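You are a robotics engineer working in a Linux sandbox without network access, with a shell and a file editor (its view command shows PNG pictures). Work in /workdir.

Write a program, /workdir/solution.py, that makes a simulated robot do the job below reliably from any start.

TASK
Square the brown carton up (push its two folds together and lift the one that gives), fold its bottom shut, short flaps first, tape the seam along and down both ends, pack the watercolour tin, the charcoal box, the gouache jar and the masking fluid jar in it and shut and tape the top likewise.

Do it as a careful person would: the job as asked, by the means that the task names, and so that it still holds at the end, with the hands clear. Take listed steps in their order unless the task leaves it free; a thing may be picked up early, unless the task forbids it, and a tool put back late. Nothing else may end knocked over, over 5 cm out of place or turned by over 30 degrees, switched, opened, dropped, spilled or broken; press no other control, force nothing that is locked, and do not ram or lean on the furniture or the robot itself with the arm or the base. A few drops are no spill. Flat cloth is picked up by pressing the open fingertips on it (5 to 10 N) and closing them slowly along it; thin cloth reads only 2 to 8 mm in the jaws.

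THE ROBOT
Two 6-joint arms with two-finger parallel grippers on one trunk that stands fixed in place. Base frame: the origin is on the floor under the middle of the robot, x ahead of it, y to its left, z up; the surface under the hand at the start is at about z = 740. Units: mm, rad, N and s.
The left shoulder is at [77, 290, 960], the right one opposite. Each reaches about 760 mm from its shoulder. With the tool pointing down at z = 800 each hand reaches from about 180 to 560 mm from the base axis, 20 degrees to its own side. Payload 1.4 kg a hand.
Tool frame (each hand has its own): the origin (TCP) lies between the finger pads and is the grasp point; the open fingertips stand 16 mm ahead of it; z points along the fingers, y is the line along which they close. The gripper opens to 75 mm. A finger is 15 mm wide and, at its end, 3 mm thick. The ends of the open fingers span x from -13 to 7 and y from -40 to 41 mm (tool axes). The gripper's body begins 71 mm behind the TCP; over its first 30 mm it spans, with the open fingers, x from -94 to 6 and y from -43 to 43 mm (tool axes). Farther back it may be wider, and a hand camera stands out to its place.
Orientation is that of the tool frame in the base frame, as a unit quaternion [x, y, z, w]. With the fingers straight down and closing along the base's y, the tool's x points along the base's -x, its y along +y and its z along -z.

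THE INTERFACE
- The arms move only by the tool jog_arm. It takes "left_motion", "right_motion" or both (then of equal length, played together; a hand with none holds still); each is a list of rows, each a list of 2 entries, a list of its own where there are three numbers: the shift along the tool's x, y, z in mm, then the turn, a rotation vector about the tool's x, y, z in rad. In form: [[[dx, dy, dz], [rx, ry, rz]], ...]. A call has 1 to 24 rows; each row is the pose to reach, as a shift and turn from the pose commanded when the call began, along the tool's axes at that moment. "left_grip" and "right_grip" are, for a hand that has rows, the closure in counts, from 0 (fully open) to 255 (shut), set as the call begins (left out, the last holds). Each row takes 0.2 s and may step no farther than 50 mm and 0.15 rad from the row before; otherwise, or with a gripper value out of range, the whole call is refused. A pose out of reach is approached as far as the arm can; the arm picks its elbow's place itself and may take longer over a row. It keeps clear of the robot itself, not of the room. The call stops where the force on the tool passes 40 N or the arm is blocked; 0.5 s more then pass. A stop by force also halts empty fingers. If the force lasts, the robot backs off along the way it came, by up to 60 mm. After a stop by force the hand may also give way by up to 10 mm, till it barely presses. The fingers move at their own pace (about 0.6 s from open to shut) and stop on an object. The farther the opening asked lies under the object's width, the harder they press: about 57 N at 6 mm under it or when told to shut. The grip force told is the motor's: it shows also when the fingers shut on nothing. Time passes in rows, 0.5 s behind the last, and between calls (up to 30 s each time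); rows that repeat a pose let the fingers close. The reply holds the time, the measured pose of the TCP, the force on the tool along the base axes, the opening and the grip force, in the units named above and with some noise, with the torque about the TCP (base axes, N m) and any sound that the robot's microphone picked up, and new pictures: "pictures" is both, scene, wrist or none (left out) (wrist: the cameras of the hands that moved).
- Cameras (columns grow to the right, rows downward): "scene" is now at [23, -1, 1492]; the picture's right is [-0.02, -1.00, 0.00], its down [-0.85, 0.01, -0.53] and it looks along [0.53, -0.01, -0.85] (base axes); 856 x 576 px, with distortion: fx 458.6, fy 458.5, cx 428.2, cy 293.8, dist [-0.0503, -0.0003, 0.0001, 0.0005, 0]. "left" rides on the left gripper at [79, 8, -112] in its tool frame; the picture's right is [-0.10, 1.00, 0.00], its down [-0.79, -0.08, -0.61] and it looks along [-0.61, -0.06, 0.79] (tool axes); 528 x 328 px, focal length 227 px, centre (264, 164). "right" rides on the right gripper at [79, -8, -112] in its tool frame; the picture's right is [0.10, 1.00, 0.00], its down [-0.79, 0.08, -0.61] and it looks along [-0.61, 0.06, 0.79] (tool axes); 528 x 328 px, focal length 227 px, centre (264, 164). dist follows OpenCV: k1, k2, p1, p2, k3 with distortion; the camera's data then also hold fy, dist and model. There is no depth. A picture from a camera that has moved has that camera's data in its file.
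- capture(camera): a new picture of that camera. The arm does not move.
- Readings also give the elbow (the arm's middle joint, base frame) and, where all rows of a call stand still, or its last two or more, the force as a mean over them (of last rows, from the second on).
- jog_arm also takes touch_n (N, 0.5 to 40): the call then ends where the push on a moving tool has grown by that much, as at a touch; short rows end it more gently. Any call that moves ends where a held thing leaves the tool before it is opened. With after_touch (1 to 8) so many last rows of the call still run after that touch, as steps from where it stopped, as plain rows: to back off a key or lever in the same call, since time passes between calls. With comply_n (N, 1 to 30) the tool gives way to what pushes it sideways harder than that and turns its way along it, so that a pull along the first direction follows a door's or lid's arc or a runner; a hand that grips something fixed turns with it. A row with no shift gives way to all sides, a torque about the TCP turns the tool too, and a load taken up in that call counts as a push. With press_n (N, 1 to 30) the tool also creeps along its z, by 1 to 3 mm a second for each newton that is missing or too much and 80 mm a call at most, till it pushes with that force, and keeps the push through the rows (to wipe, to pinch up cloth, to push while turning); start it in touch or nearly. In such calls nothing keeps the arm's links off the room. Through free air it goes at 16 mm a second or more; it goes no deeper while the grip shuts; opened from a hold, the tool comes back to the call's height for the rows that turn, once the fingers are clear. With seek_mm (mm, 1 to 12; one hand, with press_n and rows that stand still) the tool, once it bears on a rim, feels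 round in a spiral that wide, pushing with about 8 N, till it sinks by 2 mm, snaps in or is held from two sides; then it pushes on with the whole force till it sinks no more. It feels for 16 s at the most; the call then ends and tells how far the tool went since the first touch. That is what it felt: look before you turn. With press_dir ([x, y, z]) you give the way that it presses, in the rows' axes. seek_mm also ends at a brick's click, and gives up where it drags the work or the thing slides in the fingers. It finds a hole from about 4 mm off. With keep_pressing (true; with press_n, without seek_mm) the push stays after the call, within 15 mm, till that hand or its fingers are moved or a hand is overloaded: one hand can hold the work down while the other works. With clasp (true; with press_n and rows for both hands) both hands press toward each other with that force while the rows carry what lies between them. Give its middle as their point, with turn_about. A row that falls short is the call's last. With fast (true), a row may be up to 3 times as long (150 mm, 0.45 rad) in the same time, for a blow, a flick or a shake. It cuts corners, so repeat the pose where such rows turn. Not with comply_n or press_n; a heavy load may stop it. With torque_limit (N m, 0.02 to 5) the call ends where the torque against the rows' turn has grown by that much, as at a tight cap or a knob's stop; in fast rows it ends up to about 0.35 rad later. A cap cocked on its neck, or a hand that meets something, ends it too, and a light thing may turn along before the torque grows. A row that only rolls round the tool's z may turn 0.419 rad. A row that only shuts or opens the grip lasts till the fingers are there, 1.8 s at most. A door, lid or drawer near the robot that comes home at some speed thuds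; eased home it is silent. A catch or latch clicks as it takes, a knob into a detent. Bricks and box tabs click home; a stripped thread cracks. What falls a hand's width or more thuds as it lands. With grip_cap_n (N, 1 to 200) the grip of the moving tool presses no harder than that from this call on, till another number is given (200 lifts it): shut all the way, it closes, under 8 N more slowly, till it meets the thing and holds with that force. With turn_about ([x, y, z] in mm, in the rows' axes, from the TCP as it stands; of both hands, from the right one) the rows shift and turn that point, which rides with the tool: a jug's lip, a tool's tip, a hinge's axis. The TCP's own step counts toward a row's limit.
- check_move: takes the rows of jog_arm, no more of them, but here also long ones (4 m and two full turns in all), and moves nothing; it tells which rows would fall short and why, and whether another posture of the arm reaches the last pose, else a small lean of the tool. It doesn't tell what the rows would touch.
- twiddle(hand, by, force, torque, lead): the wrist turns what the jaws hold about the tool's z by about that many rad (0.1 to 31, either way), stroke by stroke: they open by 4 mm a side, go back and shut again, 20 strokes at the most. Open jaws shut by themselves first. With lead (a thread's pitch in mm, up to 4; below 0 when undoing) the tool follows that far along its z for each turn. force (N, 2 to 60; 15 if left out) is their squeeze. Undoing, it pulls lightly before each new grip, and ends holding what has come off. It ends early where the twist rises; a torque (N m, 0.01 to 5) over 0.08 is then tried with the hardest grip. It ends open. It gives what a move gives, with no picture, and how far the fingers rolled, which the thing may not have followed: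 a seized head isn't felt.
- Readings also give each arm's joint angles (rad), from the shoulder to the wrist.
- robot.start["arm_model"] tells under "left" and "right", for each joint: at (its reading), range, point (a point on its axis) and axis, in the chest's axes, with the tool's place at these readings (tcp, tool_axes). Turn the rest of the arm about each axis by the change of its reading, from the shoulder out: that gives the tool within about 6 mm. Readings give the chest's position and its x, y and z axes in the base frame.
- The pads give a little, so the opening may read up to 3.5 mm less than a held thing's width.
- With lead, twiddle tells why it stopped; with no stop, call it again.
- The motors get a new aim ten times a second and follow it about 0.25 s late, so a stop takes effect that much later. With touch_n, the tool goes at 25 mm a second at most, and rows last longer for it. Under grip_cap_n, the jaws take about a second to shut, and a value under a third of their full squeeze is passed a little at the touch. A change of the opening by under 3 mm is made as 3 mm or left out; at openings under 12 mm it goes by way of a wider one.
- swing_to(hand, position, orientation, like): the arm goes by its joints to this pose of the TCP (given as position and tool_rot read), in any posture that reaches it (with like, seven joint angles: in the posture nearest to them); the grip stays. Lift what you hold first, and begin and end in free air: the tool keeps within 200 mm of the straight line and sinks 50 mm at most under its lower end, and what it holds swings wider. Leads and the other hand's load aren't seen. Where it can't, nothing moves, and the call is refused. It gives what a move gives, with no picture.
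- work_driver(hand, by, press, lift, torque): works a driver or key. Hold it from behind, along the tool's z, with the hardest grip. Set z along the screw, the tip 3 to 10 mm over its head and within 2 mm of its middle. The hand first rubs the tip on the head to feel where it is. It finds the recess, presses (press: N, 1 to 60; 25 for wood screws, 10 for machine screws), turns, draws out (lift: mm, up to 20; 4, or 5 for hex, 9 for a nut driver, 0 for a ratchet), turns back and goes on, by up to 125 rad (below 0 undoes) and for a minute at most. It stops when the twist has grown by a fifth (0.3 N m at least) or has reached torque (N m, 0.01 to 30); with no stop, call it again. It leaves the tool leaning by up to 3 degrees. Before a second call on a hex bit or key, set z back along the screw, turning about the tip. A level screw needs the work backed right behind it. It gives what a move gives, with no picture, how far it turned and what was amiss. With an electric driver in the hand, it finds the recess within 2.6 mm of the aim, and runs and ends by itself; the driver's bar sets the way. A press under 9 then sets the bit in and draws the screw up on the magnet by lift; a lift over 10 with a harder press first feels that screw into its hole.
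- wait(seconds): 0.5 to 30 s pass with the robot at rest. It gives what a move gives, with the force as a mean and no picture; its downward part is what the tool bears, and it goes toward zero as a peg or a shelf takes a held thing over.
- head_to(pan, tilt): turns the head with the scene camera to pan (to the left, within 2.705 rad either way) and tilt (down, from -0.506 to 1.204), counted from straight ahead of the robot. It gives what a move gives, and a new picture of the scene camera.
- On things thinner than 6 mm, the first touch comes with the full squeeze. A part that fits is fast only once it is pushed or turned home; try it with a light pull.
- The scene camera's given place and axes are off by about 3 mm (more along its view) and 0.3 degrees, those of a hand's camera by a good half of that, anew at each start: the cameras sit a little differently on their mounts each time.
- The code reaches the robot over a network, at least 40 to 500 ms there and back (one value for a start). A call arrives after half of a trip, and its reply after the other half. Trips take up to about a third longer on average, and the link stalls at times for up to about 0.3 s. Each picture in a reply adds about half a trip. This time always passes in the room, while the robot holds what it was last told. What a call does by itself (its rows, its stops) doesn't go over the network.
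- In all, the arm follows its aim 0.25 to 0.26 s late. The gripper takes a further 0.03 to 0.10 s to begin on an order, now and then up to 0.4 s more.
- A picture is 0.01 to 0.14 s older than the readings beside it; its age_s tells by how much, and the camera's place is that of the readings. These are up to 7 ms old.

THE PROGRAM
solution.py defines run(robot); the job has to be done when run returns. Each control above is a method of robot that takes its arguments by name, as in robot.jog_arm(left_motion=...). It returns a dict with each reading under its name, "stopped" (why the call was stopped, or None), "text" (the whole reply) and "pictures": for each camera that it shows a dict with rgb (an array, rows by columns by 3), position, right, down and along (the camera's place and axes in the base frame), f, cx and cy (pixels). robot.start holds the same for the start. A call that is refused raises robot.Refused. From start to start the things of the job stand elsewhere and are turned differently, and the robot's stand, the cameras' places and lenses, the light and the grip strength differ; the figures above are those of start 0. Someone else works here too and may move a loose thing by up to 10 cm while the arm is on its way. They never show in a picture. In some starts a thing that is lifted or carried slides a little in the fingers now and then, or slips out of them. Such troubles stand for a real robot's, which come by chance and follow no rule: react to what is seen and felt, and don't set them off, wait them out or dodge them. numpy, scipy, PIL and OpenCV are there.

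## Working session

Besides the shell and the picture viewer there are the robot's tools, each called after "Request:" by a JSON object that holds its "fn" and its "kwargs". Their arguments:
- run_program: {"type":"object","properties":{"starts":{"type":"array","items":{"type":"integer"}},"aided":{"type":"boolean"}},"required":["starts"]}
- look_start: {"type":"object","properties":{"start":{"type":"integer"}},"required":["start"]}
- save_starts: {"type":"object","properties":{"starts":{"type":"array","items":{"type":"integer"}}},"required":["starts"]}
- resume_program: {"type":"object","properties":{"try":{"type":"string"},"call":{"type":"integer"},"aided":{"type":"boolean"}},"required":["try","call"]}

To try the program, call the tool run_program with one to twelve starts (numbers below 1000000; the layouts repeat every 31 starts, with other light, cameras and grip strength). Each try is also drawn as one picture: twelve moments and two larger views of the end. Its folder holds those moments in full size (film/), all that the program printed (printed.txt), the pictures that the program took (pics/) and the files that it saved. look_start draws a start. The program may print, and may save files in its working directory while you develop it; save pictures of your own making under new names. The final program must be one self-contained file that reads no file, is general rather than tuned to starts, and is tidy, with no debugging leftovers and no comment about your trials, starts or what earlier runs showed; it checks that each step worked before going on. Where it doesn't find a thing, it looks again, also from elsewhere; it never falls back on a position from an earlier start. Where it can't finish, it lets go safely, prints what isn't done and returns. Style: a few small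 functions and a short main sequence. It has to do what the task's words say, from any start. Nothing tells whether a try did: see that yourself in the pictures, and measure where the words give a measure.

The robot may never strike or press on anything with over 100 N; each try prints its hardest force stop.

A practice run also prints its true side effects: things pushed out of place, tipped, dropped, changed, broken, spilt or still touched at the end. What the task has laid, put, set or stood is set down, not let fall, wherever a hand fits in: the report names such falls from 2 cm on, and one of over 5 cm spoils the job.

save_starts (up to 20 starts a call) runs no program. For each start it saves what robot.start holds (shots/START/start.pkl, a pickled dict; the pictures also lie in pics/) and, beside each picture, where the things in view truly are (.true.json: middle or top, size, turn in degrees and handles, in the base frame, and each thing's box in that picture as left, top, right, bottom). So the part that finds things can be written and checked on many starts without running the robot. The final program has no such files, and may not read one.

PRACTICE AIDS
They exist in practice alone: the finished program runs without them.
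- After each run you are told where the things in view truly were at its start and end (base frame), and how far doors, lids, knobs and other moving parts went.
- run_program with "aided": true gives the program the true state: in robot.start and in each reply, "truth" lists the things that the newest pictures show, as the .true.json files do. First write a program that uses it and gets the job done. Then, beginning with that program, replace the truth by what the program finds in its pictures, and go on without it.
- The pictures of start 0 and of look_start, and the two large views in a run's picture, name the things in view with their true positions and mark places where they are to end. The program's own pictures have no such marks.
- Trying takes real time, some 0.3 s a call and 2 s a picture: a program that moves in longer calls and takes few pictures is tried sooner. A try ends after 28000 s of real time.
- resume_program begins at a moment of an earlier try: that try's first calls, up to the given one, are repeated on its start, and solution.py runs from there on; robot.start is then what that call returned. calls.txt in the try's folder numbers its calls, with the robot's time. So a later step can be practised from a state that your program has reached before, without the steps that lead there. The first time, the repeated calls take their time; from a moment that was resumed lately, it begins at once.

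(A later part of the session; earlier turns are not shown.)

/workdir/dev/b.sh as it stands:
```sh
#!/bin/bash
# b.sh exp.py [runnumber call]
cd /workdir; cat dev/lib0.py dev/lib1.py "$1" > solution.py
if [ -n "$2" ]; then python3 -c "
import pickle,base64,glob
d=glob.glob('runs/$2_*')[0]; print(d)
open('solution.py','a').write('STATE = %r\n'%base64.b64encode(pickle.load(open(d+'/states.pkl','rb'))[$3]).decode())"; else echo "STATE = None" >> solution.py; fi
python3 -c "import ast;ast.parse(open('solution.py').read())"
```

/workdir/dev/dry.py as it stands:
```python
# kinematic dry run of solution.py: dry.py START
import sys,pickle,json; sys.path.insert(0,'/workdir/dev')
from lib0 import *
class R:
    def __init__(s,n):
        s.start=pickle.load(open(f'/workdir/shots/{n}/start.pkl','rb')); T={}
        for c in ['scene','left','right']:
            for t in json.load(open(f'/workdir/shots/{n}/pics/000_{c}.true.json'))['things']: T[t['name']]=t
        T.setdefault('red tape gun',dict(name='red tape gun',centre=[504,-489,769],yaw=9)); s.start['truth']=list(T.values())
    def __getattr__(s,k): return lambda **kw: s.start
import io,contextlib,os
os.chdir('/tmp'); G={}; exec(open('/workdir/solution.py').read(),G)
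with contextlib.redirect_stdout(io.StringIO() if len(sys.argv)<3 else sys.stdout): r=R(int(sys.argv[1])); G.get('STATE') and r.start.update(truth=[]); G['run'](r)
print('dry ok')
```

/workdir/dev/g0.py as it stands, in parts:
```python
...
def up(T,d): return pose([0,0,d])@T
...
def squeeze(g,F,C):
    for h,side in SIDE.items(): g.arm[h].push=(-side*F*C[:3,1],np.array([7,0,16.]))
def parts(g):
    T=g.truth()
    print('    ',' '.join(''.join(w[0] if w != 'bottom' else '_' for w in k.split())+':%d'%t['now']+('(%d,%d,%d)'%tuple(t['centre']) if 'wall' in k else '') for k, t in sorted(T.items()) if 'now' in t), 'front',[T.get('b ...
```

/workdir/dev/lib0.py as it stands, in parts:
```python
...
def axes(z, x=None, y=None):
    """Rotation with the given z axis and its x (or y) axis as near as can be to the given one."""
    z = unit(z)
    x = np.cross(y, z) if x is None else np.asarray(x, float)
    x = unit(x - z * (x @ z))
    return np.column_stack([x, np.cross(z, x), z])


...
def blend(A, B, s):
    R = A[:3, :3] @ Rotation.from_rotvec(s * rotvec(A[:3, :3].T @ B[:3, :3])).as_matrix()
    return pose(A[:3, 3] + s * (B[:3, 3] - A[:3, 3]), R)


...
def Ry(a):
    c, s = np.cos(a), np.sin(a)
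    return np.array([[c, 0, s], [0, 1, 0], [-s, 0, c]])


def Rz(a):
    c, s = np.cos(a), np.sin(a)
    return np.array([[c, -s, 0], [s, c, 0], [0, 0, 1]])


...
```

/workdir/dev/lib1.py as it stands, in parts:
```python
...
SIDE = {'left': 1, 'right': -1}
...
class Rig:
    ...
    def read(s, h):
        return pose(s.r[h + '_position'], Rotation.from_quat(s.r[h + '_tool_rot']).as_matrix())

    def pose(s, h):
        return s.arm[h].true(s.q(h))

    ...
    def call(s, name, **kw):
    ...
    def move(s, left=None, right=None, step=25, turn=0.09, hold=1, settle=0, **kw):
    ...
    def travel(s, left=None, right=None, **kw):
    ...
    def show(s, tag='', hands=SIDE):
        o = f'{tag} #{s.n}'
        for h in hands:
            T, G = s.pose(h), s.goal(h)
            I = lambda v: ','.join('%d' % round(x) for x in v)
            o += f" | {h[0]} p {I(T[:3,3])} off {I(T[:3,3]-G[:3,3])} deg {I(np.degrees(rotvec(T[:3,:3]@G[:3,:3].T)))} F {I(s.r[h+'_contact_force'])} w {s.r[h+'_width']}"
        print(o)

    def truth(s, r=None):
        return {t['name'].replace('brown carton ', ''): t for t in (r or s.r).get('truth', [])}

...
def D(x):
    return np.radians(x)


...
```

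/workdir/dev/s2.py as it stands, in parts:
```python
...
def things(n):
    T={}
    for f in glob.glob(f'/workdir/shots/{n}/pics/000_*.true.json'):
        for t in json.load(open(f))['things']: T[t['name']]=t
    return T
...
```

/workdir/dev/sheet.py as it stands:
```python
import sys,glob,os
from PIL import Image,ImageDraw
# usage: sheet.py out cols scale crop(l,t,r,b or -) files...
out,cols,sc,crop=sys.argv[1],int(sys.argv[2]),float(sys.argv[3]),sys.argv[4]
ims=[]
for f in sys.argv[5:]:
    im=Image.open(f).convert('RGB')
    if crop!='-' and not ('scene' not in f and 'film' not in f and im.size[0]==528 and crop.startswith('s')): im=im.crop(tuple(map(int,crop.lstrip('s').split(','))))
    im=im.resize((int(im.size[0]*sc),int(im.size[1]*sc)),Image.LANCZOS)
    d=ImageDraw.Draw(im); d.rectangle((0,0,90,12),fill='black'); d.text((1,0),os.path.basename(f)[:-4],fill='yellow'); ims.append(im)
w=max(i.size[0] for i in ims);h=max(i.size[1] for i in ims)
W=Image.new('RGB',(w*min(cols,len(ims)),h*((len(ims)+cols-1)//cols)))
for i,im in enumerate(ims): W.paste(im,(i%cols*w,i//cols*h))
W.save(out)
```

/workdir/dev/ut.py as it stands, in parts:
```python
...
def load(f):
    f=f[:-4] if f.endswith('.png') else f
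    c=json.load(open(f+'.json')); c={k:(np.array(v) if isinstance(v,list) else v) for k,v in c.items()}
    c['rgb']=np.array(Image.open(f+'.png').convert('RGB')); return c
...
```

```bash
cd /workdir/dev; cat > e10.py <<'EOF'

def cl(C,a,gap=0,off=(0,20),d0=(20,27),toe=25):
    out={}
    for (h,side),d in zip(SIDE.items(),d0):
        dv=np.array([np.cos(D(d)),0,-np.sin(D(d))])
        R=axes(-side*np.cos(D(toe))*Y+np.sin(D(toe))*dv,x=-dv)
        out[h]=C@pose(R=Ry(D(a)))@pose([off[0],side*(102+gap),off[1]]-R@[7,0,16],R)
    return out
def main(g):
    t=g.things['brown carton']; C=pose([*t['centre'][:2],813],Rz(D(t['yaw']+90))); C=C@pose([0,-3,0])
    g.travel(**{h:up(T,80) for h,T in cl(C,0,40).items()},left_grip=120,right_grip=120)
    g.move(**cl(C,0,25),settle=1); g.show('near')
    g.move(**cl(C,0,0),step=10); squeeze(g,12,C); g.move(**cl(C,0,0),hold=2,pictures='scene'); g.show('clasp'); parts(g)
    C1=pose([440,-80,905],Rz(D(-12))); 
    g.move(**cl(up(C,50),0,0),step=15,pictures='scene'); g.show('lift'); parts(g)
    for s in (.33,.67,1):
        K=blend(up(C,50),C1,min(1,1.5*s)); squeeze(g,12,K)
        g.move(**cl(K,90*s),pictures='scene',step=15,turn=.06); g.show('turned'); parts(g)
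    C2=up(C1,-46)
    g.move(**cl(C2,90,0),step=10,pictures='scene'); g.show('down'); parts(g)
    for F in (8,4,0):
        squeeze(g,F,C2); g.move(**cl(C2,90,0),hold=0)
    g.move(**cl(C2,90,30),step=15,pictures='scene'); g.show('off'); parts(g)
    g.travel(**{h:up(T,80) for h,T in cl(C2,60,90).items()},pictures='both'); parts(g)
EOF
cat g0.py e10.py > x.py; ./b.sh dev/x.py 016 72; python3 dry.py 1 v | grep -E "ERR|ok|Err"
```

```text
runs/016_start1
dry ok
```

Request:
{"fn": "resume_program", "kwargs": {"try": "016_start1", "call": 72, "aided": true}}

```text
start 1: the program ran to its end; ended at 149 s after 15 calls; force stops 0; side effects: none; picture: runs/025_start1/film.png
truly, at the start (base frame, mm): brown carton middle [402.0, -53.0, 742.0], turned -97.0 degrees; watercolour tin middle [436.0, 133.0, 751.0], turned 90.0 degrees; brown carton inside top [358.0, -48.0, 813.0], turned -97.0 degrees; charcoal box middle [624.0, 222.0, 753.0], turned 26.0 degrees; gouache jar middle [421.0, 218.0, 761.0], turned 131.0 degrees; masking fluid jar middle [577.0, 105.0, 761.0], turned -72.0 degrees; brown carton back bottom flap middle [300.0, -182.0, 751.0], turned to 0.0 degrees (shut 90.0, open 0.0); brown carton front bottom flap middle [317.0, -43.0, 742.0], turned to 0.0 degrees (shut 90.0, open 0.0); brown carton left bottom flap middle [324.0, -14.0, 748.0], turned to 0.0 degrees (shut 90.0, open 0.0); brown carton back wall middle [386.0, -192.0, 751.0], turned to 178.0 degrees (shut 90.0, open 0.0); brown carton left wall middle [406.0, -23.0, 748.0], turned to 2.0 degrees (shut 90.0, open 0.0); brown carton left top flap middle [488.0, -33.0, 748.0], turned to 0.0 degrees (shut 90.0, open 0.0); brown carton back top flap middle [472.0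, -202.0, 751.0], turned to 0.0 degrees (shut 90.0, open 0.0); brown carton front top flap middle [488.0, -63.0, 742.0], turned to 0.0 degrees (shut 90.0, open 0.0)
truly, at the end (base frame, mm): brown carton middle [369.0, -41.0, 742.0], turned -93.0 degrees; watercolour tin middle [437.0, 135.0, 751.0], turned 90.0 degrees; brown carton inside top [325.0, -39.0, 813.0], turned -93.0 degrees; charcoal box middle [624.0, 222.0, 753.0], turned 26.0 degrees; gouache jar middle [421.0, 218.0, 761.0], turned 131.0 degrees; masking fluid jar middle [577.0, 105.0, 761.0], turned -72.0 degrees; brown carton left top flap middle [455.0, 20.0, 804.0], turned to -0.9 degrees (shut 90.0, open 0.0); brown carton right top flap middle [445.0, -183.0, 802.0], turned to -0.0 degrees (shut 90.0, open 0.0); brown carton right wall middle [363.0, -179.0, 802.0], turned to 58.1 degrees (shut 90.0, open 0.0); brown carton back top flap middle [452.0, -119.0, 863.0], turned to 1.6 degrees (shut 90.0, open 0.0); brown carton back wall middle [366.0, -115.0, 864.0], turned to 121.9 degrees (shut 90.0, open 0.0); brown carton left wall middle [373.0, 24.0, 804.0], turned to 58.1 degrees (shut 90.0, open 0.0); brown carton right bottom flap middle [280.0, -175.0, 802.0], turned to -0.0 degrees (shut 90.0, open 0.0); brown carton back bottom flap middle [280.0, -110.0, 864.0], turned to 0.1 degrees (shut 90.0, open 0.0); brown carton front top flap middle [456.0, -45.0, 742.0], turned to 0.9 degrees (shut 90.0, open 0.0); brown carton left bottom flap middle [290.0, 28.0, 804.0], turned to 0.0 degrees (shut 90.0, open 0.0)
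truly, parts that move: brown carton back bottom flap turns from 90 (shut) to 0 (open) degrees: 0 at the start, 0 to 0.1 on the way, 0.1 at the end; brown carton front bottom flap turns from 90 (shut) to 0 (open) degrees: 0 at the start, 0 to 0.1 on the way, 0 at the end; brown carton left bottom flap turns from 90 (shut) to 0 (open) degrees: 0 at the start, 0 to 0 on the way, 0 at the end; brown carton back wall turns from 90 (shut) to 0 (open) degrees: 178 at the start, 70.3 to 178 on the way, 121.9 at the end; brown carton left wall turns from 90 (shut) to 0 (open) degrees: 2 at the start, 2 to 109.7 on the way, 58.1 at the end; brown carton left top flap turns from 90 (shut) to 0 (open) degrees: 0 at the start, -1.6 to 2.2 on the way, -0.9 at the end; brown carton back top flap turns from 90 (shut) to 0 (open) degrees: 0 at the start, -0.2 to 9.1 on the way, 1.6 at the end; brown carton front top flap turns from 90 (shut) to 0 (open) degrees: 0 at the start, 0 to 0.9 on the way, 0.9 at the end
near #75 | l p 425,118,832 off -2,0,-1 deg 0,0,0 F 1,0,0 w 40.0 | r p 390,-170,832 off -3,-1,-1 deg 0,1,0 F 0,-1,-2 w 40.0
clasp #77 | l p 420,91,831 off -5,-2,-2 deg 0,1,0 F 2,12,2 w 40.0 | r p 393,-144,833 off -2,1,0 deg 0,1,0 F -2,-12,2 w 40.0
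     b_f:0 btf:0 bw:90(414,-26,885) f_f:0 l_f:0 ltf:1 lw:89(425,75,814) r_f:0 rtf:0 rw:89(404,-127,814) front [[414.0, -26.0, 742.0], -96.0, 0]
lift #78 | l p 423,91,879 off -2,-2,-4 deg 0,1,0 F 3,10,-3 w 40.0 | r p 391,-143,882 off -4,2,-2 deg 0,1,0 F -1,-11,-2 w 40.0
     b_f:0 btf:0 bw:89(415,-26,933) f_f:0 l_f:0 ltf:1 lw:90(427,74,862) r_f:0 rtf:0 rw:90(401,-128,862) front [[414.0, -27.0, 790.0], -97.0, 0]
turned #79 | l p 441,42,902 off -14,-22,0 deg 0,0,-3 F 0,3,1 w 40.0 | r p 409,-157,915 off -6,15,13 deg 2,-3,4 F 0,-1,0 w 40.0
     b_f:0 btf:0 bw:70(401,-65,912) f_f:0 l_f:0 ltf:1 lw:109(427,25,868) r_f:0 rtf:0 rw:109(374,-164,813) front [[399.0, -73.0, 769.0], -106.0, 16]
turned #80 | l p 461,6,918 off -21,-28,3 deg -1,0,-4 F -2,0,1 w 40.0 | r p 427,-182,920 off -6,19,4 deg 2,0,3 F -2,0,0 w 40.0
     b_f:0 btf:0 bw:94(386,-88,885) f_f:0 l_f:0 ltf:1 lw:85(404,18,814) r_f:0 rtf:0 rw:85(371,-183,813) front [[388.0, -77.0, 742.0], -99.0, 0]
turned #81 | l p 465,4,909 off -20,-29,3 deg -1,0,-4 F -4,0,0 w 40.0 | r p 434,-182,913 off -1,19,7 deg 2,-1,2 F -2,1,3 w 40.0
     b_f:0 btf:0 bw:94(386,-87,885) f_f:0 l_f:0 ltf:1 lw:85(403,19,814) r_f:0 rtf:0 rw:85(370,-182,813) front [[388.0, -76.0, 742.0], -99.0, 0]
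down #82 | l p 475,1,897 off -9,-31,38 deg -8,-1,-2 F 0,1,8 w 40.0 | r p 446,-187,904 off 11,14,44 deg 9,-5,-2 F -3,-2,12 w 39.2
     b_f:0 btf:8 bw:95(398,-92,889) f_f:0 l_f:0 ltf:2 lw:84(408,16,818) r_f:0 rtf:0 rw:84(377,-185,818) front [[387.0, -77.0, 747.0], -99.0, 5]
off #86 | l p 493,63,861 off 2,1,2 deg 0,0,0 F 1,1,0 w 40.0 | r p 434,-234,862 off 6,-4,3 deg 1,-1,-1 F 0,0,1 w 40.0
     b_f:0 btf:2 bw:125(367,-154,860) f_f:0 l_f:0 ltf:-1 lw:54(364,-1,838) r_f:0 rtf:0 rw:54(368,-198,787) front [[365.0, -46.0, 766.0], -89.0, 14]
     b_f:0 btf:1 bw:121(366,-115,864) ftf:0 l_f:0 ltf:0 lw:58(373,24,804) r_f:0 rtf:0 rw:58(363,-179,802) front [[369.0, -41.0, 742.0], -93.0, 0]
```

```bash
cd /workdir/dev; rm -f *.png; d=$(ls -d ../runs/*start* | tail -1); python3 sheet.py a.png 4 .8 s200,130,700,460 $(ls $d/pics/*scene.png | tail -8)
```

```text
(no output)
```

View /workdir/dev/a.png

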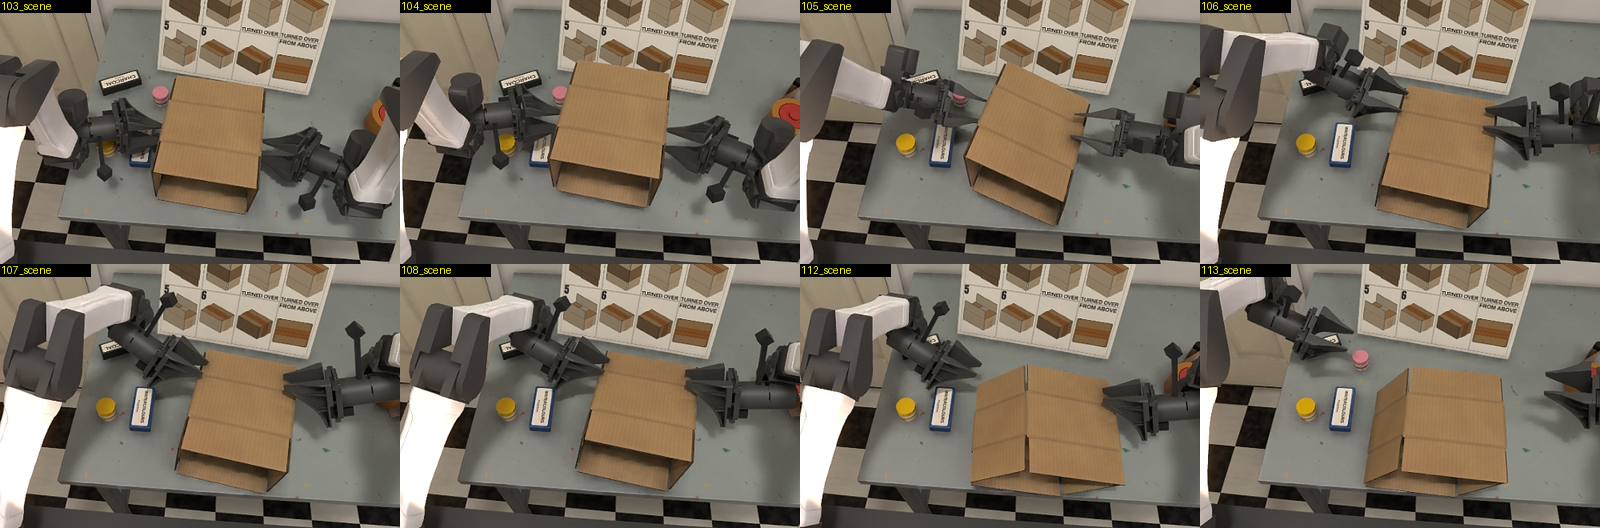

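```bash
cd /workdir/dev; python3 - <<'EOF'
s=open('e10.py').read()
open('g0.py','a').write(s[:s.index('def main')])
open('e11.py','w').write('''
def main(g):
    C=pose([411,-23,813],Rz(D(-7)))@pose([0,-3,0]); K=up(C,50)
    g.call('wait',seconds=3); g.call('capture',camera='scene'); parts(g)
    K=up(K,35); g.move(**cl(K,0),pictures='scene',step=15); g.show(0); parts(g)
    for a in (6,12,20,30,45,60):
        g.move(**cl(K,a),pictures='scene',step=15,turn=.05); g.show(a); parts(g)
''')
EOF
cat g0.py e11.py > x.py; ./b.sh dev/x.py 025 78; python3 dry.py 1 v | grep -E "ERR|ok|Err"
```

```text
runs/025_start1
dry ok
```

Request:
{"fn": "resume_program", "kwargs": {"try": "025_start1", "call": 78, "aided": true}}

```text
start 1: the program ran to its end; ended at 148 s after 9 calls; force stops 0; side effects: none; picture: runs/026_start1/film.png
truly, at the start (base frame, mm): brown carton middle [402.0, -53.0, 742.0], turned -97.0 degrees; watercolour tin middle [436.0, 133.0, 751.0], turned 90.0 degrees; brown carton inside top [358.0, -48.0, 813.0], turned -97.0 degrees; charcoal box middle [624.0, 222.0, 753.0], turned 26.0 degrees; gouache jar middle [421.0, 218.0, 761.0], turned 131.0 degrees; masking fluid jar middle [577.0, 105.0, 761.0], turned -72.0 degrees; brown carton back bottom flap middle [300.0, -182.0, 751.0], turned to 0.0 degrees (shut 90.0, open 0.0); brown carton front bottom flap middle [317.0, -43.0, 742.0], turned to 0.0 degrees (shut 90.0, open 0.0); brown carton left bottom flap middle [324.0, -14.0, 748.0], turned to 0.0 degrees (shut 90.0, open 0.0); brown carton back wall middle [386.0, -192.0, 751.0], turned to 178.0 degrees (shut 90.0, open 0.0); brown carton left wall middle [406.0, -23.0, 748.0], turned to 2.0 degrees (shut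 90.0, open 0.0); brown carton left top flap middle [488.0, -33.0, 748.0], turned to 0.0 degrees (shut 90.0, open 0.0); brown carton back top flap middle [472.0, -202.0, 751.0], turned to 0.0 degrees (shut 90.0, open 0.0); brown carton front top flap middle [488.0, -63.0, 742.0], turned to 0.0 degrees (shut 90.0, open 0.0)
truly, at the end (base frame, mm): watercolour tin middle [437.0, 135.0, 751.0], turned 90.0 degrees; charcoal box middle [624.0, 222.0, 753.0], turned 26.0 degrees; gouache jar middle [421.0, 218.0, 761.0], turned 131.0 degrees; masking fluid jar middle [577.0, 105.0, 761.0], turned -72.0 degrees; brown carton back wall middle [393.0, -52.0, 885.0], turned to 94.8 degrees (shut 90.0, open 0.0); brown carton back top flap middle [477.0, -72.0, 885.0], turned to -0.2 degrees (shut 90.0, open 0.0); brown carton left wall middle [418.0, 53.0, 814.0], turned to 85.2 degrees (shut 90.0, open 0.0); brown carton right wall middle [370.0, -145.0, 813.0], turned to 85.2 degrees (shut 90.0, open 0.0); brown carton right top flap middle [450.0, -164.0, 813.0], turned to -0.0 degrees (shut 90.0, open 0.0); brown carton left top flap middle [498.0, 33.0, 814.0], turned to 1.0 degrees (shut 90.0, open 0.0); brown carton left bottom flap middle [337.0, 72.0, 814.0], turned to 0.0 degrees (shut 90.0, open 0.0); brown carton back bottom flap middle [309.0, -32.0, 885.0], turned to 0.1 degrees (shut 90.0, open 0.0); brown carton right bottom flap middle [290.0, -126.0, 813.0], turned to -0.0 degrees (shut 90.0, open 0.0); brown carton front top flap middle [479.0, -61.0, 743.0], turned to 1.2 degrees (shut 90.0, open 0.0); brown carton front bottom flap middle [311.0, -20.0, 742.0], turned to 0.7 degrees (shut 90.0, open 0.0); carton leaflet middle [750.0, -93.0, 873.0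], turned -99.0 degrees
truly, parts that move: brown carton back bottom flap turns from 90 (shut) to 0 (open) degrees: 0 at the start, 0 to 0.1 on the way, 0.1 at the end; brown carton front bottom flap turns from 90 (shut) to 0 (open) degrees: 0 at the start, 0 to 0.7 on the way, 0.7 at the end; brown carton left bottom flap turns from 90 (shut) to 0 (open) degrees: 0 at the start, 0 to 0 on the way, 0 at the end; brown carton back wall turns from 90 (shut) to 0 (open) degrees: 178 at the start, 89 to 178 on the way, 94.8 at the end; brown carton left wall turns from 90 (shut) to 0 (open) degrees: 2 at the start, 2 to 91 on the way, 85.2 at the end; brown carton left top flap turns from 90 (shut) to 0 (open) degrees: 0 at the start, 0 to 1.1 on the way, 1 at the end; brown carton back top flap turns from 90 (shut) to 0 (open) degrees: 0 at the start, -0.2 to 0 on the way, -0.2 at the end; brown carton front top flap turns from 90 (shut) to 0 (open) degrees: 0 at the start, 0 to 1.2 on the way, 1.2 at the end
     b_f:0 btf:0 bw:89(415,-26,933) f_f:0 l_f:0 ltf:1 lw:90(428,74,861) r_f:0 rtf:0 rw:90(401,-128,861) front [[414.0, -27.0, 789.0], -98.0, 0]
0 #81 | l p 424,91,914 off -1,-2,-4 deg 0,1,1 F 2,10,-2 w 40.0 | r p 392,-143,917 off -3,2,-1 deg 0,1,0 F 0,-11,-1 w 40.0
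     b_f:0 btf:0 bw:89(415,-26,969) f_f:0 l_f:0 ltf:1 lw:90(428,74,897) r_f:0 rtf:0 rw:90(401,-128,897) front [[414.0, -27.0, 825.0], -98.0, 0]
6 #82 | l p 428,91,914 off 1,-2,-4 deg 0,0,1 F 1,10,-3 w 40.0 | r p 396,-143,915 off -2,2,-3 deg 0,0,0 F -1,-10,-1 w 40.0
     b_f:0 btf:0 bw:89(424,-27,966) f_f:0 l_f:0 ltf:1 lw:91(430,74,895) r_f:0 rtf:0 rw:91(403,-128,894) front [[409.0, -27.0, 823.0], -98.0, 6]
12 #83 | l p 430,90,914 off 1,-2,-4 deg 1,0,1 F 0,10,-2 w 40.0 | r p 398,-143,916 off -2,2,-2 deg 0,0,0 F -2,-10,-2 w 40.0
     b_f:0 btf:0 bw:89(431,-28,964) f_f:0 l_f:0 ltf:1 lw:90(430,74,895) r_f:0 rtf:0 rw:90(402,-127,893) front [[402.0, -25.0, 824.0], -98.0, 12]
20 #84 | l p 416,69,915 off -15,-22,-2 deg 0,0,-4 F 0,-1,-2 w 40.0 | r p 394,-131,921 off -9,15,4 deg 1,-1,3 F 0,0,-2 w 40.0
     b_f:0 btf:0 bw:92(394,-46,885) f_f:0 l_f:0 ltf:1 lw:87(418,56,814) r_f:0 rtf:0 rw:87(371,-142,814) front [[395.0, -41.0, 742.0], -103.0, 0]
30 #85 | l p 419,68,916 off -16,-23,1 deg -1,0,-4 F -2,0,1 w 40.0 | r p 399,-131,920 off -7,15,4 deg 1,-1,3 F 0,1,-1 w 40.0
     b_f:0 btf:0 bw:94(393,-52,885) f_f:0 l_f:0 ltf:1 lw:85(418,53,814) r_f:0 rtf:0 rw:85(370,-145,813) front [[395.0, -41.0, 742.0], -103.0, 0]
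45 #86 | l p 424,68,915 off -15,-23,2 deg -1,0,-4 F -3,0,1 w 40.0 | r p 403,-131,916 off -7,15,4 deg 1,-1,3 F -2,0,0 w 40.0
     b_f:0 btf:0 bw:94(393,-52,885) f_f:0 l_f:0 ltf:1 lw:85(418,53,814) r_f:0 rtf:0 rw:85(370,-145,813) front [[395.0, -40.0, 742.0], -103.0, 0]
60 #87 | l p 427,67,911 off -16,-23,2 deg -1,1,-4 F -3,0,0 w 40.0 | r p 407,-130,911 off -6,16,3 deg 1,-1,2 F -1,1,1 w 40.0
     b_f:0 btf:0 bw:94(393,-52,885) f_f:0 l_f:0 ltf:1 lw:85(418,53,814) r_f:0 rtf:0 rw:85(370,-145,813) front [[395.0, -40.0, 742.0], -103.0, 0]
```

```bash
cd /workdir/dev; python3 - <<'EOF'
import pickle
l=pickle.load(open('../runs/026_start1/log.pkl','rb'))
for i in (4,5):
    print(l[i][2]['text'][:1200]); print(l[i][1])
EOF
rm -f *.png; d=$(ls -d ../runs/*start* | tail -1); python3 sheet.py a.png 3 1.2 s230,150,650,420 $(ls $d/pics/*scene.png | tail -6 | head -3); cat $d/calls.txt | tail -10; ls $d/film
```

```text
clock: 139.1
left_position: [421.2, 94.3, 919.4]
left_tool_rot: [-0.289, 0.724, -0.623, -0.072]
left_contact_force: [0.4, 10.0, -1.8]
left_moment: [0.02, -0.02, 0.03]
left_width: 40.0
left_grip_force: 0.2
left_joint angles: [0.096, 0.545, 0.0, 2.264, -0.681, 0.419, 1.548]
left_elbow: [216.0, 285.1, 1185.9]
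right_position: [387.8, -144.2, 919.7]
right_tool_rot: [0.395, 0.686, 0.61, -0.037]
right_contact_force: [-2.2, -10.4, -2.2]
right_moment: [-0.07, -0.02, -0.04]
right_width: 40.0
right_grip_force: 0.1
right_joint angles: [-0.035, 0.37, 0.0, 2.569, -0.806, 0.494, 1.648]
right_elbow: [176.0, -304.2, 1205.9]
left joints allow a turn about the tool's z of: [3.665, -0.524]
right joints allow a turn about the tool's z of: [0.349, -3.84]
chest position: [-0.0, -0.1, 960.0]
chest axes: [[1.0, 0.0, 0.0], [0.0, 1.0, 0.0], [0.0, 0.0, 1.0]]
head pan, tilt: [0.077, 1.009]
{'pictures': 'scene', 'left_motion': [[[-0.6281195118900627, -0.39442544814698977, 0.30664753027235747], [-0.013276779458188143, 3.639193059075093e-05, -0.028684229581842743]], [[-1.2541510418379573, -0.7915030504791503, 0.6125322994989233], [-0.02654282566424385, 0.00011362871734351585, -0.05743335235785309]], [[-1.8871910361326059, -1.2866517847742216, 0.9217919521947522], [-0.03980394447722331, 0.00018552874416138867, -0.08847875386273531]], [[-1.8871910361326059, -1.2866517847742216, 0.9217919521947522], [-0.03980394447722331, 0.00018552874416138024, -0.08847875386273536]]], 'right_motion': [[[-0.3618244489152431, 0.7225988499435516, -0.00990203164195691], [0.012654694483442669, 0.0024495998703167586, 0.03234908652930274]], [[-1.131499381013839, 1.4743670803900386, 0.08593641659615514], [0.025125485563206474, 0.0025345477267950394, 0.06470595773250556]], [[-1.9140790623252855, 2.227770783421647, 0.18267056764918266], [0.03757192306119346, 0.002630472964355805, 0.0970743380443125]], [[-1.9140790623252855, 2.227770783421647, 0.18267056764918266], [0.03757192306119346, 0.0026304729643557814, 0.0970743380443125]]]}
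clock: 141.0
left_position: [408.1, 73.5, 920.7]
left_tool_rot: [-0.303, 0.729, -0.596, -0.147]
left_contact_force: [-0.3, -1.1, -1.6]
left_moment: [0.03, -0.02, 0.01]
left_width: 40.0
left_grip_force: 0.1
left_joint angles: [0.154, 0.538, 0.0, 2.204, -0.468, 0.393, 1.541]
left_elbow: [213.0, 276.0, 1186.9]
right_position: [383.7, -132.4, 926.2]
right_tool_rot: [0.409, 0.683, 0.596, -0.103]
right_contact_force: [-0.2, -0.2, -1.8]
right_moment: [-0.04, -0.09, -0.03]
right_width: 40.0
right_grip_force: 0.1
right_joint angles: [-0.003, 0.353, 0.0, 2.513, -0.635, 0.452, 1.672]
right_elbow: [171.1, -300.0, 1207.9]
left joints allow a turn about the tool's z of: [3.665, -0.524]
right joints allow a turn about the tool's z of: [0.349, -3.84]
chest position: [-0.0, -0.1, 960.0]
chest axes: [[1.0, 0.0, 0.0], [0.0, 1.0, 0.0], [0.0, 0.0, 1.0]]
head pan, tilt: [0.077, 1.009]
{'pictures': 'scene', 'left_motion': [[[-0.8290956628441606, -0.7009983039532699, 0.4028993133389065], [-0.017681954372896044, 0.00013547638271905397, -0.042995889837755666]], [[-1.6728778857091982, -1.3896270829400237, 0.8124266420673223], [-0.035369765580243406, 0.00026011721284505617, -0.08597151166179028]], [[-2.5313254282522806, -2.063542528988478, 1.2285714800802054], [-0.053067657290098734, 0.00037427545264018513, -0.12893637759004795]], [[-2.5313254282522806, -2.063542528988478, 1.2285714800802054], [-0.05306765729009872, 0.00037427545264019126, -0.12893637759004795]]], 'right_motion': [[[-1.0032161740160461, 1.003275980148942, 0.10936414652334747], [0.01651415975439884, 0.00016307127529591013, 0.043196138895719535]], [[-2.0288849989091204, 2.0074237804584527, 0.22081173313591762], [0.03299041101026841, 0.00035186273722736443, 0.08642175259798948]], [[-3.0768061062774166, 3.0104184374969236, 0.3347477470932745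], [0.049430140454384645, 0.0005682215664553354, 0.12967992955259602]], [[-3.0768061062774166, 3.0104184374969236, 0.3347477470932745], [0.04943014045438461, 0.000568221566455352, 0.12967992955259602]]]}
78 129.4 s jog_arm
79 133.4 s wait
80 133.7 s capture
81 135.5 s jog_arm
82 137.3 s jog_arm
83 139.1 s jog_arm
84 141.0 s jog_arm
85 143.0 s jog_arm
86 145.4 s jog_arm
87 147.8 s jog_arm
00_116s.png
01_123s.png
02_129s.png
03_134s.png
04_136s.png
05_137s.png
06_139s.png
07_141s.png
08_143s.png
09_145s.png
10_148s.png
11_148s.png
```

View /workdir/dev/a.png

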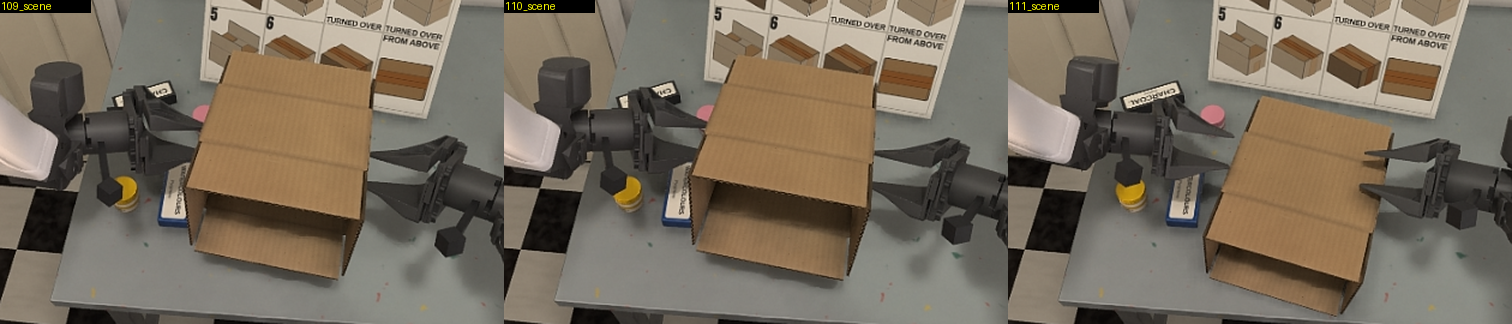

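```bash
cd /workdir/dev; cat > e11.py <<'EOF'

def main(g):
    C=pose([411,-23,813],Rz(D(-7)))@pose([0,-3,0]); K=up(C,85)
    def st(a): g.show(a); T=g.truth(); print('    ',T['left wall']['centre'],T['left wall']['now'],T.get('brown carton',{}).get('tilt'))
    for d in ((30,0,0),(30,-30,0),(30,-30,20),(30,0,20),(0,0,0)):
        g.move(**cl(pose(d)@K,12),pictures='scene',step=15); st(d)
    for a in (14,16,18,20,24,30):
        g.move(**cl(K,a),pictures='scene',step=15,turn=.02); st(a)
EOF
cat g0.py e11.py > x.py; ./b.sh dev/x.py 026 83; python3 dry.py 1 v | grep -E "ERR|ok|Err"
```

```text
runs/026_start1Traceback (most recent call last):
  File "/workdir/dev/dry.py", line 13, in <module>
    with contextlib.redirect_stdout(io.StringIO() if len(sys.argv)<3 else sys.stdout): r=R(int(sys.argv[1])); G.get('STATE') and r.start.update(truth=[]); G['run'](r)
                                                                                                                                                           ~~~~~~~~^^^
  File "<string>", line 321, in run
  File "<string>", line 370, in main
  File "<string>", line 368, in st
KeyError: 'left wall'
```

Request:
{"fn": "resume_program", "kwargs": {"try": "026_start1", "call": 83, "aided": true}}

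```text
start 1: the program ran to its end; ended at 159 s after 11 calls; force stops 0; side effects: none; picture: runs/027_start1/film.png
truly, at the start (base frame, mm): brown carton middle [402.0, -53.0, 742.0], turned -97.0 degrees; watercolour tin middle [436.0, 133.0, 751.0], turned 90.0 degrees; brown carton inside top [358.0, -48.0, 813.0], turned -97.0 degrees; charcoal box middle [624.0, 222.0, 753.0], turned 26.0 degrees; gouache jar middle [421.0, 218.0, 761.0], turned 131.0 degrees; masking fluid jar middle [577.0, 105.0, 761.0], turned -72.0 degrees; brown carton back bottom flap middle [300.0, -182.0, 751.0], turned to 0.0 degrees (shut 90.0, open 0.0); brown carton front bottom flap middle [317.0, -43.0, 742.0], turned to 0.0 degrees (shut 90.0, open 0.0); brown carton left bottom flap middle [324.0, -14.0, 748.0], turned to 0.0 degrees (shut 90.0, open 0.0); brown carton back wall middle [386.0, -192.0, 751.0], turned to 178.0 degrees (shut 90.0, open 0.0); brown carton left wall middle [406.0, -23.0, 748.0], turned to 2.0 degrees (shut 90.0, open 0.0); brown carton left top flap middle [488.0, -33.0, 748.0], turned to 0.0 degrees (shut 90.0, open 0.0); brown carton back top flap middle [472.0, -202.0, 751.0], turned to 0.0 degrees (shut 90.0, open 0.0); brown carton front top flap middle [488.0, -63.0, 742.0], turned to 0.0 degrees (shut 90.0, open 0.0)
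truly, at the end (base frame, mm): brown carton middle [397.0, 7.0, 742.0], turned -99.0 degrees; watercolour tin middle [437.0, 139.0, 751.0], turned 86.0 degrees; charcoal box middle [624.0, 222.0, 753.0], turned 26.0 degrees; gouache jar middle [421.0, 218.0, 761.0], turned 131.0 degrees; masking fluid jar middle [577.0, 105.0, 761.0], turned -72.0 degrees; brown carton left wall middle [410.0, 88.0, 811.0], turned to 73.3 degrees (shut 90.0, open 0.0); brown carton back wall middle [390.0, -33.0, 880.0], turned to 106.7 degrees (shut 90.0, open 0.0); brown carton right wall middle [377.0, -113.0, 810.0], turned to 73.3 degrees (shut 90.0, open 0.0); brown carton back top flap middle [476.0, -47.0, 880.0], turned to -0.2 degrees (shut 90.0, open 0.0); brown carton right top flap middle [459.0, -127.0, 810.0], turned to -0.0 degrees (shut 90.0, open 0.0); brown carton left top flap middle [491.0, 74.0, 811.0], turned to 1.0 degrees (shut 90.0, open 0.0); brown carton left bottom flap middle [329.0, 101.0, 811.0], turned to 0.0 degrees (shut 90.0, open 0.0); brown carton back bottom flap middle [305.0, -19.0, 880.0], turned to 0.0 degrees (shut 90.0, open 0.0); brown carton right bottom flap middle [296.0, -100.0, 810.0], turned to -0.0 degrees (shut 90.0, open 0.0); brown carton front bottom flap middle [312.0, 21.0, 742.0], turned to 1.0 degrees (shut 90.0, open 0.0); carton leaflet middle [750.0, -93.0, 873.0], turned -99.0 degrees
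truly, parts that move: brown carton back bottom flap turns from 90 (shut) to 0 (open) degrees: 0 at the start, 0 to 0 on the way, 0 at the end; brown carton front bottom flap turns from 90 (shut) to 0 (open) degrees: 0 at the start, 0 to 1 on the way, 1 at the end; brown carton left bottom flap turns from 90 (shut) to 0 (open) degrees: 0 at the start, 0 to 0 on the way, 0 at the end; brown carton back wall turns from 90 (shut) to 0 (open) degrees: 178 at the start, 88.1 to 178 on the way, 106.7 at the end; brown carton left wall turns from 90 (shut) to 0 (open) degrees: 2 at the start, 2 to 91.9 on the way, 73.3 at the end; brown carton left top flap turns from 90 (shut) to 0 (open) degrees: 0 at the start, 0 to 1.1 on the way, 1 at the end; brown carton back top flap turns from 90 (shut) to 0 (open) degrees: 0 at the start, -0.2 to 0 on the way, -0.2 at the end; brown carton front top flap turns from 90 (shut) to 0 (open) degrees: 0 at the start, 0 to 0 on the way, 0 at the end
(30, 0, 0) #84 | l p 459,89,915 off 1,-3,-3 deg 1,0,1 F -1,10,0 w 40.0 | r p 431,-144,916 off 1,1,-2 deg 0,1,0 F -3,-11,1 w 40.0
     [460.0, 74.0, 896.0] 90.4 12
(30, -30, 0) #85 | l p 453,59,914 off -6,-3,-4 deg 0,1,-1 F -1,11,0 w 40.0 | r p 434,-175,913 off 4,0,-5 deg -1,0,-2 F -2,-10,-2 w 40.0
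     [453.0, 45.0, 895.0] 88.8 12
(30, -30, 20) #86 | l p 455,59,935 off -4,-3,-3 deg 0,0,-1 F 1,10,-3 w 40.0 | r p 433,-175,933 off 3,0,-5 deg -1,0,-1 F -1,-10,-2 w 40.0
     [456.0, 44.0, 916.0] 89.8 12
(30, 0, 20) #87 | l p 464,89,929 off 5,-3,-8 deg 1,1,2 F 2,10,-2 w 40.0 | r p 424,-141,936 off -6,4,-1 deg 1,1,2 F -2,-11,0 w 40.0
     [465.0, 73.0, 910.0] 91.5 13
(0, 0, 0) #88 | l p 432,92,910 off 3,-1,-8 deg 1,1,2 F 4,12,-2 w 40.0 | r p 394,-141,916 off -6,4,-2 deg 1,1,1 F -1,-11,1 w 40.0
     [432.0, 75.0, 891.0] 91.2 13
14 #89 | l p 436,90,913 off 6,-2,-5 deg 1,0,2 F 2,11,-1 w 40.0 | r p 396,-141,917 off -4,4,-1 deg 1,0,1 F -3,-10,-1 w 40.0
     [435.0, 75.0, 892.0] 91.9 14
16 #90 | l p 434,91,911 off 4,-1,-7 deg 1,1,2 F 2,11,-3 w 40.0 | r p 396,-141,917 off -5,4,-1 deg 1,0,1 F -2,-10,-2 w 40.0
     [434.0, 75.0, 891.0] 91.7 16
18 #91 | l p 435,90,911 off 4,-1,-6 deg 1,1,2 F 1,10,-3 w 40.0 | r p 397,-141,918 off -5,4,1 deg 1,0,1 F -1,-9,-1 w 40.0
     [434.0, 75.0, 891.0] 91.6 18
20 #92 | l p 420,72,916 off -11,-19,-1 deg 0,0,-3 F 0,2,0 w 40.0 | r p 396,-133,921 off -7,12,3 deg 1,0,3 F -2,-3,-2 w 40.0
     [413.0, 93.0, 813.0] 69.7 12
24 #93 | l p 418,72,918 off -15,-20,1 deg 0,0,-4 F -1,0,-2 w 40.0 | r p 397,-132,920 off -7,14,3 deg 1,-1,3 F 0,0,-1 w 40.0
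     [410.0, 88.0, 811.0] 73.3 0
30 #94 | l p 420,70,917 off -15,-21,1 deg -1,0,-4 F -1,0,0 w 40.0 | r p 401,-132,921 off -5,14,6 deg 1,-1,3 F -1,0,-1 w 40.0
     [410.0, 88.0, 811.0] 73.3 0
```

```bash
cd /workdir/dev; cat > e11.py <<'EOF'

def main(g):
    C=pose([411,-23,813],Rz(D(-7)))@pose([0,-3,0]); K=pose([30,-20,110])@C
    def st(a): g.show(a); T=g.truth(); T and print('    ',T['left wall']['centre'],T['left wall']['now'],T['right wall']['centre'],T.get('brown carton',{}).get('tilt'))
    squeeze(g,7,C)
    g.move(**cl(K,12),pictures='scene',step=15); st('K')
    for a in (17,22,30,45,60,75,90):
        g.move(**cl(K,a),pictures='scene',step=15,turn=.04); st(a)
        if g.truth() and g.truth()['left wall']['centre'][2]<840: break
EOF
cat g0.py e11.py > x.py; ./b.sh dev/x.py 026 83; python3 dry.py 1 v | grep -E "ERR|ok|Err"
```

```text
runs/026_start1
dry ok
```

Request:
{"fn": "resume_program", "kwargs": {"try": "026_start1", "call": 83, "aided": true}}

```text
start 1: the program ran to its end; ended at 143 s after 2 calls; force stops 0; side effects: none; picture: runs/028_start1/film.png
truly, at the start (base frame, mm): brown carton middle [402.0, -53.0, 742.0], turned -97.0 degrees; watercolour tin middle [436.0, 133.0, 751.0], turned 90.0 degrees; brown carton inside top [358.0, -48.0, 813.0], turned -97.0 degrees; charcoal box middle [624.0, 222.0, 753.0], turned 26.0 degrees; gouache jar middle [421.0, 218.0, 761.0], turned 131.0 degrees; masking fluid jar middle [577.0, 105.0, 761.0], turned -72.0 degrees; brown carton back bottom flap middle [300.0, -182.0, 751.0], turned to 0.0 degrees (shut 90.0, open 0.0); brown carton front bottom flap middle [317.0, -43.0, 742.0], turned to 0.0 degrees (shut 90.0, open 0.0); brown carton left bottom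 flap middle [324.0, -14.0, 748.0], turned to 0.0 degrees (shut 90.0, open 0.0); brown carton back wall middle [386.0, -192.0, 751.0], turned to 178.0 degrees (shut 90.0, open 0.0); brown carton left wall middle [406.0, -23.0, 748.0], turned to 2.0 degrees (shut 90.0, open 0.0); brown carton left top flap middle [488.0, -33.0, 748.0], turned to 0.0 degrees (shut 90.0, open 0.0); brown carton back top flap middle [472.0, -202.0, 751.0], turned to 0.0 degrees (shut 90.0, open 0.0); brown carton front top flap middle [488.0, -63.0, 742.0], turned to 0.0 degrees (shut 90.0, open 0.0)
truly, at the end (base frame, mm): brown carton middle [427.0, -31.0, 742.0], turned -116.0 degrees; watercolour tin middle [437.0, 135.0, 751.0], turned 90.0 degrees; charcoal box middle [624.0, 222.0, 753.0], turned 26.0 degrees; gouache jar middle [421.0, 218.0, 761.0], turned 131.0 degrees; masking fluid jar middle [577.0, 105.0, 761.0], turned -72.0 degrees; brown carton back top flap middle [498.0, -84.0, 884.0], turned to -0.1 degrees (shut 90.0, open 0.0); brown carton back wall middle [420.0, -46.0, 884.0], turned to 97.2 degrees (shut 90.0, open 0.0); brown carton left wall middle [468.0, 53.0, 813.0], turned to 82.8 degrees (shut 90.0, open 0.0); brown carton right top flap middle [454.0, -166.0, 813.0], turned to -0.0 degrees (shut 90.0, open 0.0); brown carton back bottom flap middle [342.0, -9.0, 884.0], turned to 0.1 degrees (shut 90.0, open 0.0); brown carton right wall middle [379.0, -130.0, 813.0], turned to 82.8 degrees (shut 90.0, open 0.0); brown carton left bottom flap middle [393.0, 89.0, 813.0], turned to 0.0 degrees (shut 90.0, open 0.0); brown carton left top flap middle [542.0, 17.0, 813.0], turned to 1.1 degrees (shut 90.0, open 0.0); brown carton right bottom flap middle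 [305.0, -94.0, 813.0], turned to -0.0 degrees (shut 90.0, open 0.0); brown carton front bottom flap middle [350.0, 7.0, 743.0], turned to 1.2 degrees (shut 90.0, open 0.0); carton leaflet middle [750.0, -93.0, 873.0], turned -99.0 degrees
truly, parts that move: brown carton back bottom flap turns from 90 (shut) to 0 (open) degrees: 0 at the start, 0 to 0.1 on the way, 0.1 at the end; brown carton front bottom flap turns from 90 (shut) to 0 (open) degrees: 0 at the start, 0 to 1.3 on the way, 1.2 at the end; brown carton left bottom flap turns from 90 (shut) to 0 (open) degrees: 0 at the start, 0 to 0 on the way, 0 at the end; brown carton back wall turns from 90 (shut) to 0 (open) degrees: 178 at the start, 89.1 to 178 on the way, 97.2 at the end; brown carton left wall turns from 90 (shut) to 0 (open) degrees: 2 at the start, 2 to 90.9 on the way, 82.8 at the end; brown carton left top flap turns from 90 (shut) to 0 (open) degrees: 0 at the start, 0 to 1.1 on the way, 1.1 at the end; brown carton back top flap turns from 90 (shut) to 0 (open) degrees: 0 at the start, -0.2 to 0 on the way, -0.1 at the end; brown carton front top flap turns from 90 (shut) to 0 (open) degrees: 0 at the start, 0 to 0 on the way, 0 at the end
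K #84 | l p 457,71,942 off -2,-1,-1 deg 0,0,0 F -2,7,-1 w 40.0 | r p 432,-165,940 off 2,0,-3 deg -1,0,-1 F 0,-5,-2 w 40.0
     [457.0, 55.0, 923.0] 90.4 [436.0, -147.0, 918.0] 12
17 #85 | l p 450,57,940 off -10,-15,-2 deg 0,0,-2 F 0,0,-2 w 40.0 | r p 428,-157,943 off -4,8,0 deg 0,0,1 F -1,0,-2 w 40.0
     [464.0, 54.0, 814.0] 82.9 [381.0, -132.0, 813.0] None
```

```bash
cd /workdir/dev; cat > e11.py <<'EOF'

def main(g):
    C=pose([411,-23,813],Rz(D(-7)))@pose([0,-3,0])
    def st(a): g.show(a); T=g.truth(); T and print('    ',T['left wall']['centre'],T['left wall']['now'],T['right wall']['centre'],T.get('brown carton',{}).get('tilt'))
    for a in (10,15,18,21,25,35,50,70,90):
        K=pose([a*.3,-a*.4,121*np.sin(D(a))+72*np.cos(D(a))-72+6])@C
        g.move(**cl(K,a),pictures='both' if a in (15,25) else 'scene',step=15,turn=.04); st(a)
        if abs(g.r['left_contact_force'][1])<4: g.call('capture',camera='left'); g.call('capture',camera='right'); break
EOF
cat g0.py e11.py > x.py; ./b.sh dev/x.py 025 77; python3 dry.py 1 v | grep -E "ERR|ok|Err"
```

```text
runs/025_start1
dry ok
```

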